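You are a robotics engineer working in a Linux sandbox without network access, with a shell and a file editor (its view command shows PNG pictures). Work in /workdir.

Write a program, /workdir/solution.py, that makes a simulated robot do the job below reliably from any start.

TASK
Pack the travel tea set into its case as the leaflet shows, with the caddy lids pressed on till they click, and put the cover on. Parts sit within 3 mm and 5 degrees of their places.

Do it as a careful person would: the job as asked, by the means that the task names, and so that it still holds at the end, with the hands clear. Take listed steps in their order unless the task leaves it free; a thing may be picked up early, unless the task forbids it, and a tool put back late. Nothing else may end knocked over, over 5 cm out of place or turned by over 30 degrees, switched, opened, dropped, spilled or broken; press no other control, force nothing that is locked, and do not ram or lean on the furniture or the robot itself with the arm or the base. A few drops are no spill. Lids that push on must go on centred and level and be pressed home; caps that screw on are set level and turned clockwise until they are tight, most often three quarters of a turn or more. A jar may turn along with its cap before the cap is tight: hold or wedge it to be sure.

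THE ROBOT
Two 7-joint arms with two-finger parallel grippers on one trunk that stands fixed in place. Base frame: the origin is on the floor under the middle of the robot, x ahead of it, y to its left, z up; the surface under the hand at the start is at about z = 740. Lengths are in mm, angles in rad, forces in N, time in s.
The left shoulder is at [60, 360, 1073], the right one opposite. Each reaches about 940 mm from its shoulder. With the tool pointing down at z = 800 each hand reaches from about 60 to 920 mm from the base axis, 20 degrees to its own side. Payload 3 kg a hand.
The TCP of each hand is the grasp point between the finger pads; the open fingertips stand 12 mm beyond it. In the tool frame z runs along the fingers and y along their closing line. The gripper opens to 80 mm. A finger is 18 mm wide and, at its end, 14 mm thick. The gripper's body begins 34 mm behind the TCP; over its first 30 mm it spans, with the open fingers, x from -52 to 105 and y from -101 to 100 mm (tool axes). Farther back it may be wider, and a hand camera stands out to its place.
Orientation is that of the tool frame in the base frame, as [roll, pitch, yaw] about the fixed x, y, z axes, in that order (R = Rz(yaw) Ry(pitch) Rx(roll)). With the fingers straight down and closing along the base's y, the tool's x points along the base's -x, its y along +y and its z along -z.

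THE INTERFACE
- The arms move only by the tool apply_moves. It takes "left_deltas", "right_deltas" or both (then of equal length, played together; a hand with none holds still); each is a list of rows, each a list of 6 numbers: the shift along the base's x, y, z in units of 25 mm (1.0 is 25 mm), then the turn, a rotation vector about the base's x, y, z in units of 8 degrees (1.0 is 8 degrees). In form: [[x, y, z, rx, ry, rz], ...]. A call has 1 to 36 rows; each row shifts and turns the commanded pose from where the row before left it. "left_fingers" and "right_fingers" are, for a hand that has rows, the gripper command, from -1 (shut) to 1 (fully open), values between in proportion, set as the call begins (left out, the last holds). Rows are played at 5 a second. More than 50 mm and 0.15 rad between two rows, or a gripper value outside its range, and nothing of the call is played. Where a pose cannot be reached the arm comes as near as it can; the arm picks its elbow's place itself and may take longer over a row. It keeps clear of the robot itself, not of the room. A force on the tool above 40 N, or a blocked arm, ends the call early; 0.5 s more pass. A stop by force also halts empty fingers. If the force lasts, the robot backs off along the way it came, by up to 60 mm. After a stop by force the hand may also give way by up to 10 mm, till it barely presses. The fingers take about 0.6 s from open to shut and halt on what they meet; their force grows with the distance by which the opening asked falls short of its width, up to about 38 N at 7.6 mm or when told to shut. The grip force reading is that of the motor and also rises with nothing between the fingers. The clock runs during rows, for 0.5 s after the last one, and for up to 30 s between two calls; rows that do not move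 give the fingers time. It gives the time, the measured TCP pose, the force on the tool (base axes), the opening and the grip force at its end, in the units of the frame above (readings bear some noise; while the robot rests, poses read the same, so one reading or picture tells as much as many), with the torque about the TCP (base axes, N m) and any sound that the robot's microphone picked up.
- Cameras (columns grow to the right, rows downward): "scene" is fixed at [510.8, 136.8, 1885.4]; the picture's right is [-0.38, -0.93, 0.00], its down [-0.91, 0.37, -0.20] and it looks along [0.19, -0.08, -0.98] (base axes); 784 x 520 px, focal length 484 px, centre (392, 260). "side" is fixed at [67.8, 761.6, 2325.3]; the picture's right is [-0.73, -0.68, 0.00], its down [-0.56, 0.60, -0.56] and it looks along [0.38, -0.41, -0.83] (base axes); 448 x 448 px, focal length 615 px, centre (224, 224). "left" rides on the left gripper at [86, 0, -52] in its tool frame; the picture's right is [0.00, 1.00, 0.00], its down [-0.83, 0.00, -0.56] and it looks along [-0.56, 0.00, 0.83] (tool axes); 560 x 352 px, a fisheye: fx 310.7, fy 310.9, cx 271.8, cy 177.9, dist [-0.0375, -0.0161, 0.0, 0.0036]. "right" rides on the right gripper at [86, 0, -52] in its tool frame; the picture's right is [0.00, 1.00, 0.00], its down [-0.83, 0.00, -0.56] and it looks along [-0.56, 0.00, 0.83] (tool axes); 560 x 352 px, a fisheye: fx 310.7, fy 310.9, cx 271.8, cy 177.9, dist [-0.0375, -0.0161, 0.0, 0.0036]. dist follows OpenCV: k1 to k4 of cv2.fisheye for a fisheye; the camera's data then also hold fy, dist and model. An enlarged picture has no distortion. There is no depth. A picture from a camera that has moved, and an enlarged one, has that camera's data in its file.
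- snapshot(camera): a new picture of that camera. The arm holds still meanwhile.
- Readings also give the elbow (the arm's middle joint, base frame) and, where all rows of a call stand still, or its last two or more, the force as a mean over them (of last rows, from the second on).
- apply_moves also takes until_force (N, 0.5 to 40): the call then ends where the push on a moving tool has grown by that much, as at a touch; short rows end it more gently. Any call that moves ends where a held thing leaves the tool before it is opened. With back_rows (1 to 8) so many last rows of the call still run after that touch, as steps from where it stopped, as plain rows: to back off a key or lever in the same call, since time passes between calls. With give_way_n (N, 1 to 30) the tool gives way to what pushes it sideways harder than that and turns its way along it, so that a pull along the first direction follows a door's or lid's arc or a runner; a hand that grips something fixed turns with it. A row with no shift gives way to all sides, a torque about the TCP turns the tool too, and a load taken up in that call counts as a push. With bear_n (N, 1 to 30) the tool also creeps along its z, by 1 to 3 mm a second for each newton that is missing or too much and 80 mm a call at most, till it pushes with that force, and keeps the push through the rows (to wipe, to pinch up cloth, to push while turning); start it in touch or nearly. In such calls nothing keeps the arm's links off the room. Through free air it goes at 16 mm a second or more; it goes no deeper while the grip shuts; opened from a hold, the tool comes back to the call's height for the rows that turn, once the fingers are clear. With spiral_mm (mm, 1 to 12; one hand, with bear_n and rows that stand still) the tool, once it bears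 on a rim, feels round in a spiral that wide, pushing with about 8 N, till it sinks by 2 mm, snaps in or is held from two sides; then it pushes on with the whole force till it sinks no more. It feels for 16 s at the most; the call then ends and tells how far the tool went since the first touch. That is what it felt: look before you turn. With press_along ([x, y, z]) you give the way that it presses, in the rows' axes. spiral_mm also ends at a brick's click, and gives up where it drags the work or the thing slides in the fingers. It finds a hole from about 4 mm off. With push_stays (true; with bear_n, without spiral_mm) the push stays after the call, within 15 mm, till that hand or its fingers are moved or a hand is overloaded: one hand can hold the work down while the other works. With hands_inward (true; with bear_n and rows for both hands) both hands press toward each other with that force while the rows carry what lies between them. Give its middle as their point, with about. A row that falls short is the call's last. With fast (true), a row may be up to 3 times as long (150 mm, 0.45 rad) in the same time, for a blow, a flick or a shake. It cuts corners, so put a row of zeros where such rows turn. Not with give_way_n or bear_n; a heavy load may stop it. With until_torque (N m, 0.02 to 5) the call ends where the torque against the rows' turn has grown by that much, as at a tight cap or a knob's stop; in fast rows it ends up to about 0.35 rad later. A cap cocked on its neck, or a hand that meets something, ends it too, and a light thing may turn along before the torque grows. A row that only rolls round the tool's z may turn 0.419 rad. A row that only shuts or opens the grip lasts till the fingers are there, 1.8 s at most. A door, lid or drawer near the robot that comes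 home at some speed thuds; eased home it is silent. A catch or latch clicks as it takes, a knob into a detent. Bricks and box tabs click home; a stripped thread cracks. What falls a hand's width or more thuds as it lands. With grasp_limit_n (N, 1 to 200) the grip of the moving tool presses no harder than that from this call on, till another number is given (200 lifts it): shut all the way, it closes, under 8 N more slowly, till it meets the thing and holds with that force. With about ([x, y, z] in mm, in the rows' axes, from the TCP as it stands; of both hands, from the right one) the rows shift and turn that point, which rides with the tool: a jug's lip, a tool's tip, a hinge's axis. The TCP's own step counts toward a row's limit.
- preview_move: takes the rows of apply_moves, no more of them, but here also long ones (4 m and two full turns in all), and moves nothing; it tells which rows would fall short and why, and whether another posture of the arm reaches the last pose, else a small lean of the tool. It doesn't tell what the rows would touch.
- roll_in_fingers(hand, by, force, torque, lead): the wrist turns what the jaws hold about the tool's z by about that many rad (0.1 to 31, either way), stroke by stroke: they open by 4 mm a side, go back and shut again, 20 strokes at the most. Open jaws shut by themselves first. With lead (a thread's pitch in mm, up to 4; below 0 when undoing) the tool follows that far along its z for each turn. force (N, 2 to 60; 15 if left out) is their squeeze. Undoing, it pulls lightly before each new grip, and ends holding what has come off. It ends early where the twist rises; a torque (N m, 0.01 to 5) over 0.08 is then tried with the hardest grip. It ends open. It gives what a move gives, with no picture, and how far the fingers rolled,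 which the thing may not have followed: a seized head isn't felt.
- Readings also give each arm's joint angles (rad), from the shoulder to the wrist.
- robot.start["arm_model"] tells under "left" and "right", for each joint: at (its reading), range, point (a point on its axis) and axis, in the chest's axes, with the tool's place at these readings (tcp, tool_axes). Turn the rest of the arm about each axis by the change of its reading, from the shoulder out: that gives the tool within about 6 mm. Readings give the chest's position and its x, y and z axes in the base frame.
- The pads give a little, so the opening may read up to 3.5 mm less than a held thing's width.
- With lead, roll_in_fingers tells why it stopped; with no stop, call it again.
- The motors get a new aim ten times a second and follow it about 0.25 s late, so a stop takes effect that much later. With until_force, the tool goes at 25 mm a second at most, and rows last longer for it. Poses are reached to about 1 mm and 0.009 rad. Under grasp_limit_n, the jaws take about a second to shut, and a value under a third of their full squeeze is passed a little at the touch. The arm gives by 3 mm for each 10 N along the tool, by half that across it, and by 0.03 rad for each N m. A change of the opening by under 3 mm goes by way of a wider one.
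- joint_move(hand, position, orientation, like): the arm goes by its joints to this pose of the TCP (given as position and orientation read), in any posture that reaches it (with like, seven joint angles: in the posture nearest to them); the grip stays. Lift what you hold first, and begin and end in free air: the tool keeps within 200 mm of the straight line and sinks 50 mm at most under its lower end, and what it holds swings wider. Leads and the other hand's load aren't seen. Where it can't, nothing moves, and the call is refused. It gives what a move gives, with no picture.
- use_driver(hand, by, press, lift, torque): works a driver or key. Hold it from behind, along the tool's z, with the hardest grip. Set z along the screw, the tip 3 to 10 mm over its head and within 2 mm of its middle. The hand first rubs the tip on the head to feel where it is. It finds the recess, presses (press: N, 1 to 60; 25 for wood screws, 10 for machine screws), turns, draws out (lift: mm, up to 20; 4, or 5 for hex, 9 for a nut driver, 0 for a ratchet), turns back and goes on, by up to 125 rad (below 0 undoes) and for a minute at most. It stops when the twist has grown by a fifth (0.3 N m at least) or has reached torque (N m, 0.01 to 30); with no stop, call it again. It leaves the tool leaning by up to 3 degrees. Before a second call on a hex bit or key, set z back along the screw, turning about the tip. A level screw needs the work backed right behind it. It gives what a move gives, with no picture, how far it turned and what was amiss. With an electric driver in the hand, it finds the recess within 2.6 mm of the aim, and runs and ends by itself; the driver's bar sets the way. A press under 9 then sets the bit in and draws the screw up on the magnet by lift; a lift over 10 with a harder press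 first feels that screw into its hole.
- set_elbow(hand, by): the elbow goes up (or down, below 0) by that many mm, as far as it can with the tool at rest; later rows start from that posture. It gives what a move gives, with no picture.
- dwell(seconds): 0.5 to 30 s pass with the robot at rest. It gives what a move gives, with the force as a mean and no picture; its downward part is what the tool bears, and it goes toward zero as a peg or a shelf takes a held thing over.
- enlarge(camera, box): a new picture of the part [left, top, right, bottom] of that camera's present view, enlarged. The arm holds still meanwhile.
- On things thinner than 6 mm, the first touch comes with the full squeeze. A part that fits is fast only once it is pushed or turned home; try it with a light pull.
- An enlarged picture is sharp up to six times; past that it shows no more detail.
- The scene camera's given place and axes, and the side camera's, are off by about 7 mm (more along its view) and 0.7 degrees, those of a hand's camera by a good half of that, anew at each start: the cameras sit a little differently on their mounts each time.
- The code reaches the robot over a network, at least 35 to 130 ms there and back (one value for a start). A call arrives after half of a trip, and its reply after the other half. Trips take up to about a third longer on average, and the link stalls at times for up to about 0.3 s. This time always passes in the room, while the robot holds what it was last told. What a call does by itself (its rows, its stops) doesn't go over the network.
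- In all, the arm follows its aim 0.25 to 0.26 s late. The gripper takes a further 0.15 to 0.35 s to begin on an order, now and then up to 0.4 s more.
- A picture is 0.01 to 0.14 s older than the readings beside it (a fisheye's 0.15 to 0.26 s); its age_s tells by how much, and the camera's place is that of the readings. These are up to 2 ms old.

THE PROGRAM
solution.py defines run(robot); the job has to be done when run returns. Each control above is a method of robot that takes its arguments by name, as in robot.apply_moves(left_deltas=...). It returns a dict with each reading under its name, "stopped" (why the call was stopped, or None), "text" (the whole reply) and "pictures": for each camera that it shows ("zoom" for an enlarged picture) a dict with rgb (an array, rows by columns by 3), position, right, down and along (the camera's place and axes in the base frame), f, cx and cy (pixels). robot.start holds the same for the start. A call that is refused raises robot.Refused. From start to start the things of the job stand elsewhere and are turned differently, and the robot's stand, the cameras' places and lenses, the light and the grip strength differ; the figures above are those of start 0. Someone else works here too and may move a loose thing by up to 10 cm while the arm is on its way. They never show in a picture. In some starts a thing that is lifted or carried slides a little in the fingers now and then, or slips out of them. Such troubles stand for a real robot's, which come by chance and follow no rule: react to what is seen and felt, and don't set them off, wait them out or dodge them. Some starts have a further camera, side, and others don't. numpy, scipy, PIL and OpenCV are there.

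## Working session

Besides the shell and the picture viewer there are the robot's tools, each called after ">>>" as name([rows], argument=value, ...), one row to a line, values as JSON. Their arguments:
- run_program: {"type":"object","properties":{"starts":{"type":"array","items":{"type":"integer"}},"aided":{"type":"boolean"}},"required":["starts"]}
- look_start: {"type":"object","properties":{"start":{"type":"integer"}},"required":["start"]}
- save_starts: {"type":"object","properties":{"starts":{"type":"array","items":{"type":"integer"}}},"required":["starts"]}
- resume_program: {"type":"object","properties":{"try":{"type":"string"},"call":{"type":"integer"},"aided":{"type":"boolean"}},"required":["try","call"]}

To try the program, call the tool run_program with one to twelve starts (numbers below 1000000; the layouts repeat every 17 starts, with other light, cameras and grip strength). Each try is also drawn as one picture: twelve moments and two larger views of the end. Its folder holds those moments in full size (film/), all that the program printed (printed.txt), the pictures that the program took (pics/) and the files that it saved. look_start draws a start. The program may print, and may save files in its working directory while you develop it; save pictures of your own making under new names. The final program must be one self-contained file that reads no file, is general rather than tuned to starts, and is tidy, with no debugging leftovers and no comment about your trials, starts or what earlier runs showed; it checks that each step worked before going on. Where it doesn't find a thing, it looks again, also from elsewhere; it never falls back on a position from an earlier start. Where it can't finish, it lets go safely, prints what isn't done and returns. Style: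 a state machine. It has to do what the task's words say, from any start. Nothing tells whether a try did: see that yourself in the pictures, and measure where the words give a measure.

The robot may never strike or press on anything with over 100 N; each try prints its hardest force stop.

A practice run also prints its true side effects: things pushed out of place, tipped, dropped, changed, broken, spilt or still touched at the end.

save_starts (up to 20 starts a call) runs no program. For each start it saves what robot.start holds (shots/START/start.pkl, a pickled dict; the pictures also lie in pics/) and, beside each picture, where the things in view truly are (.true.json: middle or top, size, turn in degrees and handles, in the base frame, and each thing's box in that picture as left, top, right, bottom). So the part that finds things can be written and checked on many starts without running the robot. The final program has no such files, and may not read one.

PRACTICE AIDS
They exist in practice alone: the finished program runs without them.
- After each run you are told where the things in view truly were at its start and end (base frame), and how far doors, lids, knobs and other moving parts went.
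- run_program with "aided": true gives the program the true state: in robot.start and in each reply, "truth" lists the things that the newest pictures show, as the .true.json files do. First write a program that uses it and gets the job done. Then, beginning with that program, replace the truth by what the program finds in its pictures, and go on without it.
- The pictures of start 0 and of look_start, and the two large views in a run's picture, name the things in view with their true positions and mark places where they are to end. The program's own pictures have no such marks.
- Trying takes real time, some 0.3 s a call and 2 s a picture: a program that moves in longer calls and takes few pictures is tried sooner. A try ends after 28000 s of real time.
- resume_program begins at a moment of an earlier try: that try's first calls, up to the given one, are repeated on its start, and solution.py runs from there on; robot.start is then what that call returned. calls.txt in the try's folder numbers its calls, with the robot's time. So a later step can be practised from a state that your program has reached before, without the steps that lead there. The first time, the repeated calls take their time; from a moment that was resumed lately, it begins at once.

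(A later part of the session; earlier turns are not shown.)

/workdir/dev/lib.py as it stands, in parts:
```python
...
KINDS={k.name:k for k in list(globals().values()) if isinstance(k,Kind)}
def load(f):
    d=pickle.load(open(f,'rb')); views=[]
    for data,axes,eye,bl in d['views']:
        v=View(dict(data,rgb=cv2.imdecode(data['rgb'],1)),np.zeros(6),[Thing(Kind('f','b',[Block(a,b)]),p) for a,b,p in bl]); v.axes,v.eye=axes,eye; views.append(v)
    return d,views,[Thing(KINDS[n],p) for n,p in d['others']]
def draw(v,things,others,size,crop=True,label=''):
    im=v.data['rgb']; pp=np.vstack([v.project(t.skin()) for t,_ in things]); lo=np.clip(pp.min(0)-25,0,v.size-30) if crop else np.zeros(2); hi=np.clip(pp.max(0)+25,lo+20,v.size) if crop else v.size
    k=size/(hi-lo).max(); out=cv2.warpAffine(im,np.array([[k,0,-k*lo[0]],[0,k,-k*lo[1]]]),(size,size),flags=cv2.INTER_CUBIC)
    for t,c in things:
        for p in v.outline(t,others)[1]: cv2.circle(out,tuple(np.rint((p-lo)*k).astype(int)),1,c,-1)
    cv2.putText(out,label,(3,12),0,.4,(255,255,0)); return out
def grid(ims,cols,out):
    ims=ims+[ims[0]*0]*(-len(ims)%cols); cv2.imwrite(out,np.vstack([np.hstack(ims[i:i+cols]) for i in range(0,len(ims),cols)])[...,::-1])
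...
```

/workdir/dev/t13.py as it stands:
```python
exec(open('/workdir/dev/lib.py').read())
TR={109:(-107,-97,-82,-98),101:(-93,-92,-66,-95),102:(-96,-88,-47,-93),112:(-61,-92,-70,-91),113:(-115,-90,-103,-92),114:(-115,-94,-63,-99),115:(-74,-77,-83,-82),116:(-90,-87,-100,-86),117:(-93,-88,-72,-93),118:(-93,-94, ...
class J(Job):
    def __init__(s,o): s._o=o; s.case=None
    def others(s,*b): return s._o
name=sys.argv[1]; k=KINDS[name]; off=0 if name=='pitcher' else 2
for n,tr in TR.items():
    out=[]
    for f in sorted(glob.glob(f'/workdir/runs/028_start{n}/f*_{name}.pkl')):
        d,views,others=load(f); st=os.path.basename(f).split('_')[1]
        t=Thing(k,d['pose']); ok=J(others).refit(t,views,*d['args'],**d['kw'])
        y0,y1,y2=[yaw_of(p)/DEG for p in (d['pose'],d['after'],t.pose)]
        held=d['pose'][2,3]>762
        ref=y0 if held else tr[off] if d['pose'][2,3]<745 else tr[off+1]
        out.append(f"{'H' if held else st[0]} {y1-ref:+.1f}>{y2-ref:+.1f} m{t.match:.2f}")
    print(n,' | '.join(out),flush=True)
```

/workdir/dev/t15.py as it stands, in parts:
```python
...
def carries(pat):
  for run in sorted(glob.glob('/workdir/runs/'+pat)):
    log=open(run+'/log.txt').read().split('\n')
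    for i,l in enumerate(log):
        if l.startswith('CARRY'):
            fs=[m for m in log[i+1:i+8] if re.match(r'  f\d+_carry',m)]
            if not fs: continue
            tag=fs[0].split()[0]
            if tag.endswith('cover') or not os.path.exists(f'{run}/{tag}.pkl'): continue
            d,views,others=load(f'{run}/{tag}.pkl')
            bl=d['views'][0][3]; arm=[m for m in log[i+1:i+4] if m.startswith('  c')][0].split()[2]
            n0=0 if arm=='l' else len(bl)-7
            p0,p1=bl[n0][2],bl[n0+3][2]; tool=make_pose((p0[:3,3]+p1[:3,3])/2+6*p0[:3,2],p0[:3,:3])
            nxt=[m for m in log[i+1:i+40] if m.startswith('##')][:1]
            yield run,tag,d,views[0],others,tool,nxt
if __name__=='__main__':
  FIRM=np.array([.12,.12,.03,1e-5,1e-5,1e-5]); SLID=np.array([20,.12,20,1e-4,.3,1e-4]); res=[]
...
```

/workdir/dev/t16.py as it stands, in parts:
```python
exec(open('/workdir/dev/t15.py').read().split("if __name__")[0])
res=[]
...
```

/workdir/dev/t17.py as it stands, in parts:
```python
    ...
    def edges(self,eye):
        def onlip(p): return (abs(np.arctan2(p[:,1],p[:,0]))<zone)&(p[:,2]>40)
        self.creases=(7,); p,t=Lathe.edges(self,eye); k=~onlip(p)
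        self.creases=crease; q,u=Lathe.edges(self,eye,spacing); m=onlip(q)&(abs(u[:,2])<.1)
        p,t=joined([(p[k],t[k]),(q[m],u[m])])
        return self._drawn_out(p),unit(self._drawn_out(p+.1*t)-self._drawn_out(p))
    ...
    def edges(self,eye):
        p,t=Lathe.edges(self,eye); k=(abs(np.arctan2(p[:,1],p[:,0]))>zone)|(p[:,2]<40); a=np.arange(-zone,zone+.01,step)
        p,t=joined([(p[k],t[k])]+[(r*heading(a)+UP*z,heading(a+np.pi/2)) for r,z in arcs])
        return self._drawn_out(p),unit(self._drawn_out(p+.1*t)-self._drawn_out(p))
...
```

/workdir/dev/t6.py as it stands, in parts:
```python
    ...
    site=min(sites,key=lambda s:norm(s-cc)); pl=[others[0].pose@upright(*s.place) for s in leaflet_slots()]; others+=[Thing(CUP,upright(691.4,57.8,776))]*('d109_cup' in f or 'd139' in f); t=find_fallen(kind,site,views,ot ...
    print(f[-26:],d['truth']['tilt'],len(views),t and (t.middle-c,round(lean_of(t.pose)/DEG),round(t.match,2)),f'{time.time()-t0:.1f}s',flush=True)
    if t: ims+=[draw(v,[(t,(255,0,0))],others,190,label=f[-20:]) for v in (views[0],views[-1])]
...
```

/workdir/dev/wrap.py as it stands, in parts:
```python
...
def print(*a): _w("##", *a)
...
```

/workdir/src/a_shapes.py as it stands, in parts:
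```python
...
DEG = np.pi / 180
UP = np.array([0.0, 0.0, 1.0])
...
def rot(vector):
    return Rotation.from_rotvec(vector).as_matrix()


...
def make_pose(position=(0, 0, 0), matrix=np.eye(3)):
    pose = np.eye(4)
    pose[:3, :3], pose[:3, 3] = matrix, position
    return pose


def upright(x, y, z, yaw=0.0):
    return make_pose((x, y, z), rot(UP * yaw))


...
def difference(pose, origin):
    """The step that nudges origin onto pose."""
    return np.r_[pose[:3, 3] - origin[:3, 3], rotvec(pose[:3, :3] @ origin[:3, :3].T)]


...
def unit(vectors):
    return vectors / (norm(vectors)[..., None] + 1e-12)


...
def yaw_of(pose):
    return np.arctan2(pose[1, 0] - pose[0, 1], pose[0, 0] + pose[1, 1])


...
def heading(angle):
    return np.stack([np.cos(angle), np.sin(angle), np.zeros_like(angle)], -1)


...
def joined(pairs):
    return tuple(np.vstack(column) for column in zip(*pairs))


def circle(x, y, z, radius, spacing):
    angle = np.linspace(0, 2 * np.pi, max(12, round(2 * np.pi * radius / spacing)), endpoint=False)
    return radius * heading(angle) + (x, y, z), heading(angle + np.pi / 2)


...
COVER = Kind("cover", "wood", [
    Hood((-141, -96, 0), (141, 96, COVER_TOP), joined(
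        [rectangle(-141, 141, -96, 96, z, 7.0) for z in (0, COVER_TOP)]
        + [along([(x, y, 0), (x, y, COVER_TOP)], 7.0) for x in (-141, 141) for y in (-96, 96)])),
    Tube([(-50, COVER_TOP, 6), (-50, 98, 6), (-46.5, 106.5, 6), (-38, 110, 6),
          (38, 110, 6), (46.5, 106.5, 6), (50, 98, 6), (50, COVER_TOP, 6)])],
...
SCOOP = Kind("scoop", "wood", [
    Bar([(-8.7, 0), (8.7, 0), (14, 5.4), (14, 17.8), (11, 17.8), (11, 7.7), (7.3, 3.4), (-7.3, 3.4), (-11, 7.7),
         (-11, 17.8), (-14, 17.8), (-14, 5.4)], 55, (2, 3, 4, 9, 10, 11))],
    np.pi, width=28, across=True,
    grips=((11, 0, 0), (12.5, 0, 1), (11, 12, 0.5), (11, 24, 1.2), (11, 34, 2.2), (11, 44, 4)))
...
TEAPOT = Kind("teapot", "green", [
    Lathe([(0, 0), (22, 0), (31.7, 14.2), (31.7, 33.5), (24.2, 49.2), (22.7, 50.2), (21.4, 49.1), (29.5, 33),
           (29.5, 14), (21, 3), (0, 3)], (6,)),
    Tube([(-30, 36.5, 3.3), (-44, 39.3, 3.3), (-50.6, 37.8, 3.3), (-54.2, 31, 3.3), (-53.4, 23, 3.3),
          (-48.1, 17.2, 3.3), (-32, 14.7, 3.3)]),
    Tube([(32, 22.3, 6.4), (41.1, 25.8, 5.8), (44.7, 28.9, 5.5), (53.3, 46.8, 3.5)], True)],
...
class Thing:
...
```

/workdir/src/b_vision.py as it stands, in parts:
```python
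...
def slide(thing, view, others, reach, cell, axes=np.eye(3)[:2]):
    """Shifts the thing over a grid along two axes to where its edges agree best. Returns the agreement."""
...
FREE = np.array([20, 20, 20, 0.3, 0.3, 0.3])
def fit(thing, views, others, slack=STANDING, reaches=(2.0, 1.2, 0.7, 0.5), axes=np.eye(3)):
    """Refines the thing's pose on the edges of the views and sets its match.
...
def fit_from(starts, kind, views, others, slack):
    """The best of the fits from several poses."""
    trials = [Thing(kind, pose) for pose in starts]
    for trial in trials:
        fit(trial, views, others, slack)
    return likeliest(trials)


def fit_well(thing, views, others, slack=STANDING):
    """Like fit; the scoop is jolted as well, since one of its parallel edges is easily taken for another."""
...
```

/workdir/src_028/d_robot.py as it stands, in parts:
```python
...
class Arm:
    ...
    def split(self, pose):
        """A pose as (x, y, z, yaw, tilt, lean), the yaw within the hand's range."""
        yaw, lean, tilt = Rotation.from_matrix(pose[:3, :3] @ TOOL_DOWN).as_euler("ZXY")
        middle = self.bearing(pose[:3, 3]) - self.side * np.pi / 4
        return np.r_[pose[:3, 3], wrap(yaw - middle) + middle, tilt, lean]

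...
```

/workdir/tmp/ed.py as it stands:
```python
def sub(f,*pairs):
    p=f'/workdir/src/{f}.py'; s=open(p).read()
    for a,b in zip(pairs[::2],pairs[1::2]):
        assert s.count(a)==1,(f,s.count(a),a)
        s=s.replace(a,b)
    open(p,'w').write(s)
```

```bash
cd /workdir/tmp && cat > e3.py <<'EOF'
from ed import sub
sub('a_shapes',
'''    def edges(self, eye, spacing=2.5):
        found = []
        for i, (r, z) in enumerate(self.profile[1:-1], 1):
            points, tangents = circle(0, 0, z, r, spacing)
''','''    def edges(self, eye):
        found = []
        for i, (r, z) in enumerate(self.profile[1:-1], 1):
            points, tangents = circle(0, 0, z, r, 2.5)
''',
'''    """A lathe whose rim is drawn out to a pouring lip toward +x."""

    def _drawn_out(self, points, sign=1):
        angle = np.arctan2(points[..., 1], points[..., 0])
        share = np.clip(1 + (points[..., 2] - self.profile[:, 1].max()) / 18, 0, 1)
        return points + sign * (4.1 * share * np.exp(-(angle / 0.19) ** 2))[..., None] * heading(angle)
''','''    """A lathe whose rim, given by the (radius, height) of its edges, is drawn out to a pouring lip toward +x."""

    def __init__(self, profile, creases, rim):
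        super().__init__(profile, creases)
        angles = np.linspace(-0.4, 0.4, 27)
        self.lip = [(r * heading(angles) + UP * z, heading(angles + np.pi / 2)) for r, z in rim]
        self.neck = self.profile[:, 1].max() - 18

    def _drawn_out(self, points, sign=1):
        angle = np.arctan2(points[..., 1], points[..., 0])
        share = np.clip((points[..., 2] - self.neck) / 18, 0, 1)
        return points + sign * (4.7 * share * np.exp(-(angle / 0.18) ** 2))[..., None] * heading(angle)
''',
'''        points, tangents = super().edges(eye)
        return self._drawn_out(points), unit(''','''        points, tangents = super().edges(eye)
        plain = (abs(np.arctan2(points[:, 1], points[:, 0])) > 0.4) | (points[:, 2] < self.neck)
        points, tangents = joined([(points[plain], tangents[plain]), *self.lip])
        return self._drawn_out(points), unit(''',
'''                (7,))],
    2 * np.pi, rims=((27, 57.5), (24.3, 57.5)), width=54, grips=((30, 0, 0), (38, 0, 1)), mouth=(24.0, 57.5))
''','''                (7,), ((27, 57.2), (24.3, 57.7)))],
    2 * np.pi, rims=((27, 57.5), (24.3, 57.5)), width=54, grips=((30, 0, 0), (38, 0, 1)), mouth=(24.0, 57.5),
    jolts=((0, 0, 0, 0.06),))
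''',
'''(13, 0, 0), (13, 6, 1)), mouth=(21.4, 49.1))
''','''(13, 0, 0), (13, 6, 1)), mouth=(21.4, 49.1),
    jolts=((0, 0, 0, 0.05), (0, 0, 0, 0.11)))
''',
'''(11, 34, 2.2), (11, 44, 4)))
''','''(11, 34, 2.2), (11, 44, 4)),
    jolts=((8, 0, 0, 0), (0, 3, 0, 0), (0, 0, 3, 0), (0, 0, 0, 0.055), (0, 1.5, 0, 0.03), (0, 1.5, 0, -0.03)))
''',
'''    squeeze: float = 20.0
''','''    squeeze: float = 20.0
    jolts: tuple = ()       # x, y, z and turn by which a fit may be off, since it took one edge for another
''')
sub('b_vision',
'''    """Like fit; the scoop is jolted as well, since one of its parallel edges is easily taken for another."""
    fit(thing, views, others, slack)
    jolts = [(8, 0, 0, 0), (0, 3, 0, 0), (0, 0, 0, 0.055), (0, 1.5, 0, 0.03), (0, 1.5, 0, -0.03)]
    jolts += [(0, 0, 3, 0)] * (slack is FREE)
    for _ in range(3 if thing.kind is SCOOP else 0):
        starts = [thing.pose @ upright(*np.multiply(jolt, sign)) for jolt in jolts for sign in (-1, 1)]
        best = fit_from(starts, SCOOP, views, others, slack)
        if best.match < thing.match + 0.02:
            break
        thing.pose, thing.match, thing.edges_seen = best.pose, best.match, best.edges_seen
    return thing.match
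''','''    """Like fit, but a thing whose edges are easily mixed up is jolted as long as that helps."""
    fit(thing, views, others, slack)
    jolts = [np.multiply(jolt, sign) for jolt in thing.kind.jolts for sign in (-1, 1) if slack is FREE or not jolt[2]]
    for _ in range(3 if jolts else 0):
        best = fit_from([thing.pose @ upright(*jolt) for jolt in jolts], thing.kind, views, others, slack)
        if best.match < thing.match + 0.02:
            break
        thing.pose, thing.match, thing.edges_seen = best.pose, best.match, best.edges_seen
    return thing.match


def fit_held(thing, view, others, closing, doubt):
    """Fits a thing between pads that close along the given line, and returns its match.

    It may sit off along the pads, or have slid down between them. One view hardly tells how far away it is,
    so any other change must raise the match by the doubt.
    """
    level = unit(np.cross(closing, UP))
    axes, trials = np.stack([level, closing, np.cross(level, closing)], 1), []
    for spans, slack, price in (((8, 0.5), ASIDE, 0.0), ((0.5, 8), SUNK, 0.02), ((16, 16), FREE, doubt)):
        near, far = Thing(thing.kind, thing.pose), Thing(thing.kind, thing.pose)
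        slide(far, view, others, max(spans), max(spans) / 12, (axes[:, [0, 2]] * spans / max(spans)).T)
        for trial in (near, far):
            reaches = (3.0, 2.0, 1.2, 0.7, 0.5)[slack is not FREE:]
            trials.append((fit(trial, [view], others, slack, reaches, axes) - price, trial))
    best = max(trials, key=lambda pair: pair[0])[1]
    thing.pose, thing.match = best.pose, best.match
    return fit_well(thing, [view], others, SPUN) if thing.kind is TEAPOT else thing.match
''',
'''FREE = np.array([20, 20, 20, 0.3, 0.3, 0.3])
''','''FREE = np.array([20, 20, 20, 0.3, 0.3, 0.3])
ASIDE = np.array([20, 0.12, 0.05, 1e-4, 0.002, 1e-4])
SUNK = np.array([0.08, 0.12, 20, 1e-4, 0.002, 1e-4])
SPUN = np.array([0.1, 0.1, 0.001, 1e-5, 1e-5, 0.3])
''')
EOF
python e3.py; cd ..; cat > dev/t18.py <<'EOF'
exec(open('/workdir/dev/t15.py').read().split("if __name__")[0].replace("tag.endswith('cover') or ",""))
for run,tag,d,v,others,tool,nxt in carries(sys.argv[1]):
    k=KINDS[d['kind']]
    if k.name not in sys.argv[2:]: continue
    if k is COVER:
        bl=d['views'][0][3]; log=open(run+'/log.txt').read(); arm=re.findall(r'plan (\w+) cover',log)[-1]
        n0=0 if arm=='left' else len(bl)-12; p0=bl[n0][2]; tool=p0
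    t=Thing(k,d['pose']); t0=time.time(); fit_held(t,v,others,tool[:3,1],0 if k is COVER else .2)
    a=difference(t.pose,d['pose']); b=difference(d['after'],d['pose'])
    print(run[-3:],tag[:4],k.name,f'm{t.match:.2f} new',a[:3].round(1),(a[3:]/DEG).round(1),'old',b[:3].round(1),(b[3:]/DEG).round(1),nxt[0][2:50] if nxt else '',f'{time.time()-t0:.1f}s',flush=True)
EOF
python dev/t18.py '028_*' cover teapot scoop; python dev/t13.py pitcher & python dev/t13.py teapot > tmp/o.txt; wait; cat tmp/o.txt
```

```text
101 f003 scoop m0.65 new [-0.1 -0.6 -0. ] [ 0.1 -0.  -0. ] old [-0.1 -0.7 -0. ] [ 0. -0. -0.]  scoop [0.6 0.8 0. ] 0.0 180.0 m0.62  0.4s
101 f075 teapot m0.72 new [ 0.4 -0.1  0.1] [0.1 0.  0.5] old [ 0.5 -0.1  0. ] [0.  0.  0.6]  teapot [-0.8  0.5  0. ] 0.0 -1.1 m0.81  1.0s
101 f078 teapot m0.66 new [ 0.3  0.6 -0. ] [ 0.  -0.   1.6] old [ 0.2  0.6 -0. ] [ 0.  -0.   1.5]  teapot [-0.8  0.5  0. ] 0.0 -1.1 m0.81  1.3s
101 f126 cover m0.69 new [0.9 0.7 0.3] [ 0.3 -0.6  0.6] old [1.  1.  0.2] [ 0.4 -0.6  0.6]  cover [-0.5  0.5  0. ] 0.0 -179.5 m0.70  0.8s
102 f003 scoop m0.69 new [-0.5  0.  -0.5] [ 0.2 -0.   0. ] old [-0.6 -0.4 -0. ] [ 0.  -0.   0.1]  scoop [-0.4  0.8  0. ] 0.0 179.9 m0.72  0.4s
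102 f070 teapot m0.69 new [ 0.2 -0.4  0.6] [ 0.   0.  -0.4] old [ 0.3 -0.2  0. ] [ 0.   0.  -0.1]  teapot [0.2 1.4 0. ] 0.0 -1.5 m0.86  1.0s
102 f073 teapot m0.73 new [ 0.2 -0.5  0.2] [ 0.1 -0.1  0.9] old [ 0.4 -0.5  0. ] [0.  0.  1.4]  teapot [0.2 1.4 0. ] 0.0 -1.5 m0.86  1.3s
102 f105 cover m0.73 new [1.  1.1 0.2] [ 0.5 -0.8  0.4] old [ 1.2  0.9 -0.2] [-0.1 -0.3  0.4]  cover [0.3 0.1 0. ] 0.0 -179.8 m0.72  0.8s
109 f003 scoop m0.68 new [-0.3 -0.3  0.5] [ 0. -0. -0.] old [-0.3  0.1  0. ] [ 0.  -0.  -0.1]  scoop [0.8 0.1 0. ] 0.0 180.0 m0.72  0.4s
109 f073 teapot m0.80 new [ 0.5 -0.  -0. ] [-0.  -0.1 -0.2] old [ 0.5  0.1 -0. ] [ 0. -0.  0.]  teapot [-0.   1.7  0. ] 0.0 -0.6 m0.83  0.9s
109 f076 teapot m0.82 new [-0.   0.1 -0.1] [ 0.  -0.1  0.4] old [-0.2  0.1 -0. ] [ 0.  -0.   0.3]  teapot [-0.   1.7  0. ] 0.0 -0.6 m0.83  1.3s
109 f108 cover m0.73 new [1.3 0.5 0. ] [ 0.3 -0.9  0.4] old [ 1.1  0.2 -0. ] [-0.2 -0.2  0.3]  cover [ 0.2 -0.4  0. ] 0.0 -180.0 m0.70  0.8s
112 f003 scoop m0.78 new [-0.4 -0.1 -0. ] [ 0. -0.  0.] old [-0.6 -0.1 -0. ] [ 0. -0.  0.]  scoop [ 0.  -0.4  0. ] 0.0 179.8 m0.71  0.4s
112 f068 teapot m0.77 new [ 0.4 -0.3 -0.5] [-0.  -0.1 -1.5] old [ 1.3 -0.4 -0.3] [ 0.  -2.  -3.5]  teapot [-0.4  0.8  0. ] 0.0 0.4 m0.87  1.0s
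112 f071 teapot m0.71 new [-0.   0.3 -0.8] [-0.   0.   4.2] old [-0.7 -0.1 -0. ] [ 0.  -0.   4.3]  teapot [-0.4  0.8  0. ] 0.0 0.4 m0.87  1.9s
112 f115 cover m0.77 new [1.8 2.  0.4] [ 0.7 -0.8  0.3] old [1.8 1.5 0.2] [-0.1 -0.4  0.2]  cover [-0.4  1.6  0. ] 0.0 -179.8 m0.82  0.8s
113 f003 scoop m0.83 new [-0.2  0.6 -0.5] [ 0.2 -0.  -0. ] old [-0.3  0.3 -0. ] [-0.  -0.  -0.1]  scoop [-0.1  0.9 -0. ] 0.0 179.9 m0.67  0.4s
113 f071 teapot m0.80 new [0.  0.2 0.2] [ 0.  -0.1  0.1] old [0.2 0.3 0. ] [0.  0.  0.3]  teapot [-1.  1.  0.] 0.0 -0.3 m0.80  1.3s
113 f103 cover m0.71 new [1.3 1.1 0.7] [ 0.7 -0.6  0.3] old [1.5 1.  0. ] [-0.  -0.   0.3]  cover [0.2 0.3 0. ] 0.0 -179.7 m0.74  0.8s
114 f003 scoop m0.72 new [-0.8  0.4  0.4] [ 0.2 -0.   0. ] old [-0.9  0.5  0. ] [0.  0.  0.1]  scoop [ 0.4 -0.3 -0. ] 0.0 -179.7 m0.63  0.4s
114 f075 teapot m0.73 new [-0.3 -1.5  1.1] [-0.1 -0.7 -0.4] old [-0.7 -1.3  0. ] [-0.  -0.  -0.1]  1.0s
114 f079 teapot m0.78 new [-0.4  0.2  0.9] [ 0.  -0.  -0.5] old [-0.1  0.5  0. ] [ 0.  -0.   1.6]  teapot [ 0.  -0.9 -0. ] 0.0 0.8 m0.42  1.3s
114 f140 cover m0.70 new [0.7 0.4 0.6] [ 0.6 -0.5  0.3] old [ 0.8 -0.2  0.2] [-0.4 -0.3  0.3]  cover [0.6 1.1 0. ] 0.0 -180.0 m0.70  0.8s
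115 f003 scoop m0.81 new [-0.1  0.4 -0.5] [-0. -0.  0.] old [-0.  0. -0.] [-0.  -0.   0.2]  scoop [0.6 0.4 0. ] 0.0 179.9 m0.73  0.4s
115 f068 teapot m0.82 new [0.3 0.7 0. ] [0.  0.1 0. ] old [0.3 0.7 0. ] [-0.  0.  0.]  teapot [-0.2  0.3  0. ] 0.0 0.1 m0.83  1.3s
115 f100 cover m0.73 new [1.2 0.9 0.8] [ 0.6 -0.5  0.4] old [1.6 0.7 0.5] [-0.  -0.3  0.5]  cover [0.4 0.4 0. ] 0.0 -179.8 m0.78  0.8s
116 f003 scoop m0.70 new [ 0.1 -0.1 -0.2] [0. 0. 0.] old [-0.3 -0.2 -0. ] [ 0.  -0.   0.7]  scoop [ 0.1  0.1 -0. ] 0.0 0.1 m0.70  0.4s
116 f070 teapot m0.80 new [-0.6 -0.5 -0.6] [ 0.1 -0.1  0.2] old [-1.3 -0.9 -0. ] [-0.   0.  -1.2]  teapot [-0.7  0.5  0. ] 0.0 1.1 m0.83  1.3s
116 f104 cover m0.78 new [0.6 0.6 0.3] [ 0.6 -0.5  0.3] old [0.6 0.4 0. ] [-0.  -0.   0.4]  cover [0.1 1.8 0. ] 0.0 -179.9 m0.84  0.8s
117 f003 scoop m0.80 new [-0.   0.3 -0. ] [ 0.1 -0.   0. ] old [-0.1  0.7 -0. ] [-0.   0.   0.2]  scoop [ 0.6 -0.3 -0. ] 0.0 -179.8 m0.74  0.4s
117 f068 teapot m0.77 new [-0.1  0.3  0.3] [ 0.2  0.1 -0.6] old [-0.   0.3  0. ] [ 0.   0.  -0.5]  1.0s
117 f071 teapot m0.75 new [-0.1  0.3 -0.3] [-0.   0.1  1.2] old [-0.5  0.2 -0. ] [ 0.  -0.   0.2]  teapot [0.5 1.1 0. ] 0.0 0.8 m0.86  1.4s
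117 f118 cover m0.73 new [1.6 1.2 1.4] [ 0.6 -0.8  0.5] old [1.6 1.1 1.2] [ 0.  -0.1  0.5]  cover [0.5 0.3 0. ] 0.0 -179.9 m0.77  0.8s
118 f003 scoop m0.67 new [-0.1  0.5  0. ] [ 0.3 -0.  -0. ] old [0.  0.8 0. ] [ 0.  -0.  -0.2]  spiral 0.4s
118 f073 teapot m0.72 new [ 0.3  1.1 -0.3] [0.2 0.1 0.7] old [ 0.4  0.8 -0. ] [0.  0.  0.8]  teapot [1.  1.4 0. ] 0.0 1.4 m0.77  1.0s
118 f076 teapot m0.74 new [ 0.3  0.3 -0.5] [ 0.  -0.1  0.7] old [-0.2  0.  -0. ] [0.  0.  0.9]  teapot [1.  1.4 0. ] 0.0 1.4 m0.77  1.3s
118 f108 cover m0.72 new [ 2.6 -3.3  0.3] [ 0.2 -0.9  0. ] old [ 2.3 -3.6  0.1] [-0.4 -0.3  0. ]  cover [ 0.4 -0.6  0. ] 0.0 -179.8 m0.66  0.8s
119 f003 scoop m0.73 new [ 0.4  0.5 -0.6] [ 0.2 -0.   0. ] old [ 0.4 -0.1 -0. ] [ 0.  -0.   0.2]  scoop [0.7 0.5 0. ] 0.0 180.0 m0.73  0.4s
119 f070 teapot m0.70 new [-0.1 -0.   0.1] [ 0.   0.  -0.4] old [-0.1  0.   0. ] [ 0.   0.  -0.3]  spiral 1.0s
119 f073 teapot m0.70 new [ 0.1  0.4 -1.4] [-0.   0.  -2.7] old [-1.1 -0.5 -0. ] [-0.   0.   5.3]  spiral 1.4s
119 f115 cover m0.75 new [ 0.4 -0.1  0.8] [ 0.1 -0.   0.1] old [1.  0.  0.6] [ 0.  -0.2  0.3]  cover [-1.  0.  0.] 0.0 -179.9 m0.71  0.8s
120 f003 scoop m0.60 new [ 0.   1.  -0.5] [-0. -0.  0.] old [-0.1 -0.4 -0. ] [-0.  -0.   0.5]  scoop [-0.1 -0.4  0. ] 0.0 179.7 m0.68  0.4s
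120 f078 teapot m0.81 new [-0.2  0.3  0.1] [0.  0.  0.1] old [-0.2  0.3  0. ] [0.  0.  0.1]  teapot [-0.3  0.2  0. ] 0.0 -0.3 m0.88  1.4s
120 f110 cover m0.74 new [0.8 1.4 0.4] [ 0.7 -0.6  0.3] old [ 1.   1.1 -0.1] [-0.1 -0.2  0.3]  cover [0.8 0.4 0. ] 0.0 -179.9 m0.77  0.8s
109 a -0.5>+0.0 m0.82 | H -0.6>+1.9 m0.77 | v +0.2>-0.2 m0.78 | c -0.2>-0.3 m0.75
101 a -0.6>+0.0 m0.77 | H -1.2>-2.7 m0.73 | v -1.2>-0.9 m0.82 | c -7.6>-2.9 m0.72
102 a -1.0>-0.0 m0.81 | H -2.4>-3.5 m0.68 | v -0.6>-0.4 m0.79 | c -5.0>+1.0 m0.71
112 a -0.7>-0.1 m0.78 | H +1.7>-2.4 m0.78 | v -2.0>-1.4 m0.81 | c +0.5>-1.3 m0.79
113 a +1.0>-0.3 m0.80 | H -2.2>+1.2 m0.77 | v -2.8>-1.3 m0.78 | c -1.8>-2.7 m0.77
114 a -0.1>+0.3 m0.73 | H +6.9>+1.7 m0.50 | H +0.1>-6.1 m0.51 | v -5.6>-6.9 m0.72 | a -5.8>-6.7 m0.63 | H -1.0>+1.9 m0.64 | v -0.9>+0.2 m0.68 | c -0.3>-0.3 m0.70
115 a -0.6>-0.5 m0.74 | H -4.7>+1.4 m0.81 | v -2.1>-1.4 m0.69 | c -1.0>-0.6 m0.71
116 a +2.7>+0.4 m0.72 | H -2.4>-1.1 m0.78 | v +0.1>+0.2 m0.74 | c -2.2>+0.6 m0.84
117 a -0.8>+0.1 m0.82 | H -4.1>-3.7 m0.65 | v -1.4>-1.3 m0.85 | c +1.1>-0.9 m0.74
118 a -0.6>+0.7 m0.79 | H -9.7>-9.0 m0.65 | v +9.3>+9.5 m0.80 | a +9.5>+9.7 m0.77 | H +0.3>-4.7 m0.79 | v -0.1>-0.6 m0.80 | c -2.8>-2.6 m0.74
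119 a -0.7>-0.7 m0.62 | H -2.2>-3.6 m0.63 | v -0.9>-1.3 m0.77 | c -6.5>-4.8 m0.76
120 a +3.1>+0.6 m0.75 | H -7.2>-3.4 m0.69 | v -0.8>+0.6 m0.77 | c +3.5>+0.3 m0.69
109 a +0.4>+0.4 m0.81 | c +16.4>+16.4 m0.78 | v +0.3>+0.3 m0.78 | a +0.4>+0.4 m0.86 | H +0.3>+0.3 m0.81 | v -0.1>-0.1 m0.83 | c -0.3>-0.3 m0.93
101 a +0.1>+0.1 m0.75 | c -20.1>-20.1 m0.72 | v -50.7>-50.7 m0.83 | a -50.2>-50.2 m0.89 | H +1.5>+1.5 m0.66 | v +0.0>+0.0 m0.81 | c -0.1>-0.1 m0.81
102 a +0.3>+0.3 m0.85 | c -3.7>-3.7 m0.60 | v -49.6>-49.6 m0.80 | a -49.5>-49.5 m0.76 | H +1.4>+1.4 m0.73 | v +0.6>+0.6 m0.86 | c +0.4>+0.4 m0.84
112 a +0.6>+0.6 m0.85 | c +17.8>+17.8 m0.80 | v +3.1>+3.1 m0.88 | a +3.0>+3.0 m0.90 | H +4.3>+4.3 m0.64 | v -0.0>-0.0 m0.87 | c -0.0>-0.0 m0.84 | c -0.5>-0.5 m0.79
113 a -0.0>-0.0 m0.84 | v -24.9>-24.9 m0.83 | a -24.7>-24.7 m0.87 | H +0.3>+0.3 m0.74 | v +0.3>+0.3 m0.80 | c +0.4>+0.4 m0.77
114 a +0.1>+0.1 m0.72 | c -14.0>-14.0 m0.56 | c -14.0>-14.0 m0.56 | v -49.7>-49.7 m0.76 | a -49.4>-49.4 m0.51 | H +1.6>+1.6 m0.58 | H +6.0>+6.0 m0.67 | v +5.9>-2.4 m0.57 | c +4.3>-3.1 m0.75 | c +9.0>-0.3 m0.85
115 a -0.1>-0.1 m0.79 | H +0.0>+0.0 m0.82 | v +0.2>+0.2 m0.83 | c +0.5>+0.5 m0.97
116 a -0.1>-0.1 m0.83 | v -25.2>-25.2 m0.78 | a -25.2>-25.2 m0.86 | H -1.2>-1.2 m0.60 | v -0.0>-0.0 m0.83 | c -0.3>-0.3 m0.81
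117 a +0.2>+0.2 m0.86 | c -28.9>-28.9 m0.70 | v -49.4>-49.4 m0.86 | a -49.5>-49.5 m0.75 | H +0.2>+0.2 m0.74 | v +0.5>+0.5 m0.86 | c +0.2>+0.2 m0.81
118 a +0.1>+0.1 m0.78 | c -21.2>-21.2 m0.74 | v -50.6>-50.6 m0.81 | a -50.5>-50.5 m0.84 | H +0.9>+0.9 m0.60 | v +1.5>+1.5 m0.77 | c +1.7>+1.7 m0.77
119 a +0.3>+0.3 m0.83 | c -3.0>-3.0 m0.69 | v -49.7>-49.7 m0.80 | a -49.5>-49.5 m0.86 | H +5.3>-6.0 m0.64 | v +6.0>-2.3 m0.79 | c +7.4>+7.4 m0.66
120 a -0.3>-0.3 m0.80 | H +0.1>+0.1 m0.81 | v +0.1>+0.1 m0.88 | c +0.4>+0.4 m0.80
```

```bash
cd /workdir && cat > tmp/v1.py <<'EOF'
exec(open('/workdir/dev/lib.py').read())
ims=[]
for f,y in (('119/f073_carry',-90.7),('119/f076_verify',-94),('114/f083_verify',-99),('119/f086_carry',-94),('112/f071_carry',-87),('118/f079_verify',-94)):
    d,views,others=load(f'runs/028_start{f}_teapot.pkl')
    row=[]
    for o in np.arange(-8,8.1,2):
        t=Thing(TEAPOT,make_pose(d['after'][:3,3],rot(UP*(y+o)*DEG))); fit(t,views,others); row.append(f'{yaw_of(t.pose)/DEG-y:+.1f}:{t.match:.2f}')
    print(f,row)
    t=Thing(TEAPOT,make_pose(d['after'][:3,3],rot(UP*y*DEG))); fit(t,views,others,np.array([20,20,.001,1e-5,1e-5,1e-5]))
    ims.append(draw(views[0],[(t,(255,0,255))],others,520,label=f))
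grid(ims,3,'tmp/a.png')
EOF
python tmp/v1.py
```

```text
119/f073_carry ['-6.2:0.64', '-6.2:0.64', '-6.2:0.65', '-6.1:0.64', '-6.1:0.64', '+5.2:0.59', '+5.6:0.61', '+5.6:0.60', '+6.8:0.60']
119/f076_verify ['-7.0:0.66', '-4.3:0.72', '-2.3:0.79', '-2.3:0.78', '-2.3:0.78', '+1.5:0.63', '+3.6:0.65', '+6.1:0.65', '+6.2:0.67']
114/f083_verify ['-7.3:0.52', '-6.8:0.50', '-2.4:0.57', '-2.4:0.56', '-2.3:0.56', '+2.4:0.43', '+3.7:0.45', '+6.0:0.43', '+8.3:0.42']
119/f086_carry ['-6.7:0.72', '-6.6:0.70', '-2.5:0.89', '-2.5:0.89', '-2.5:0.89', '+2.6:0.61', '+2.9:0.63', '+7.6:0.65', '+7.8:0.67']
112/f071_carry ['-0.3:0.64', '-0.2:0.64', '+0.2:0.63', '+0.2:0.62', '+0.3:0.62', '+0.4:0.63', '+0.4:0.64', '+0.4:0.63', '+7.4:0.58']
118/f079_verify ['-8.4:0.63', '-7.2:0.64', '-3.8:0.66', '+0.2:0.72', '+1.5:0.78', '+1.5:0.78', '+1.5:0.78', '+6.2:0.62', '+7.8:0.68']
```

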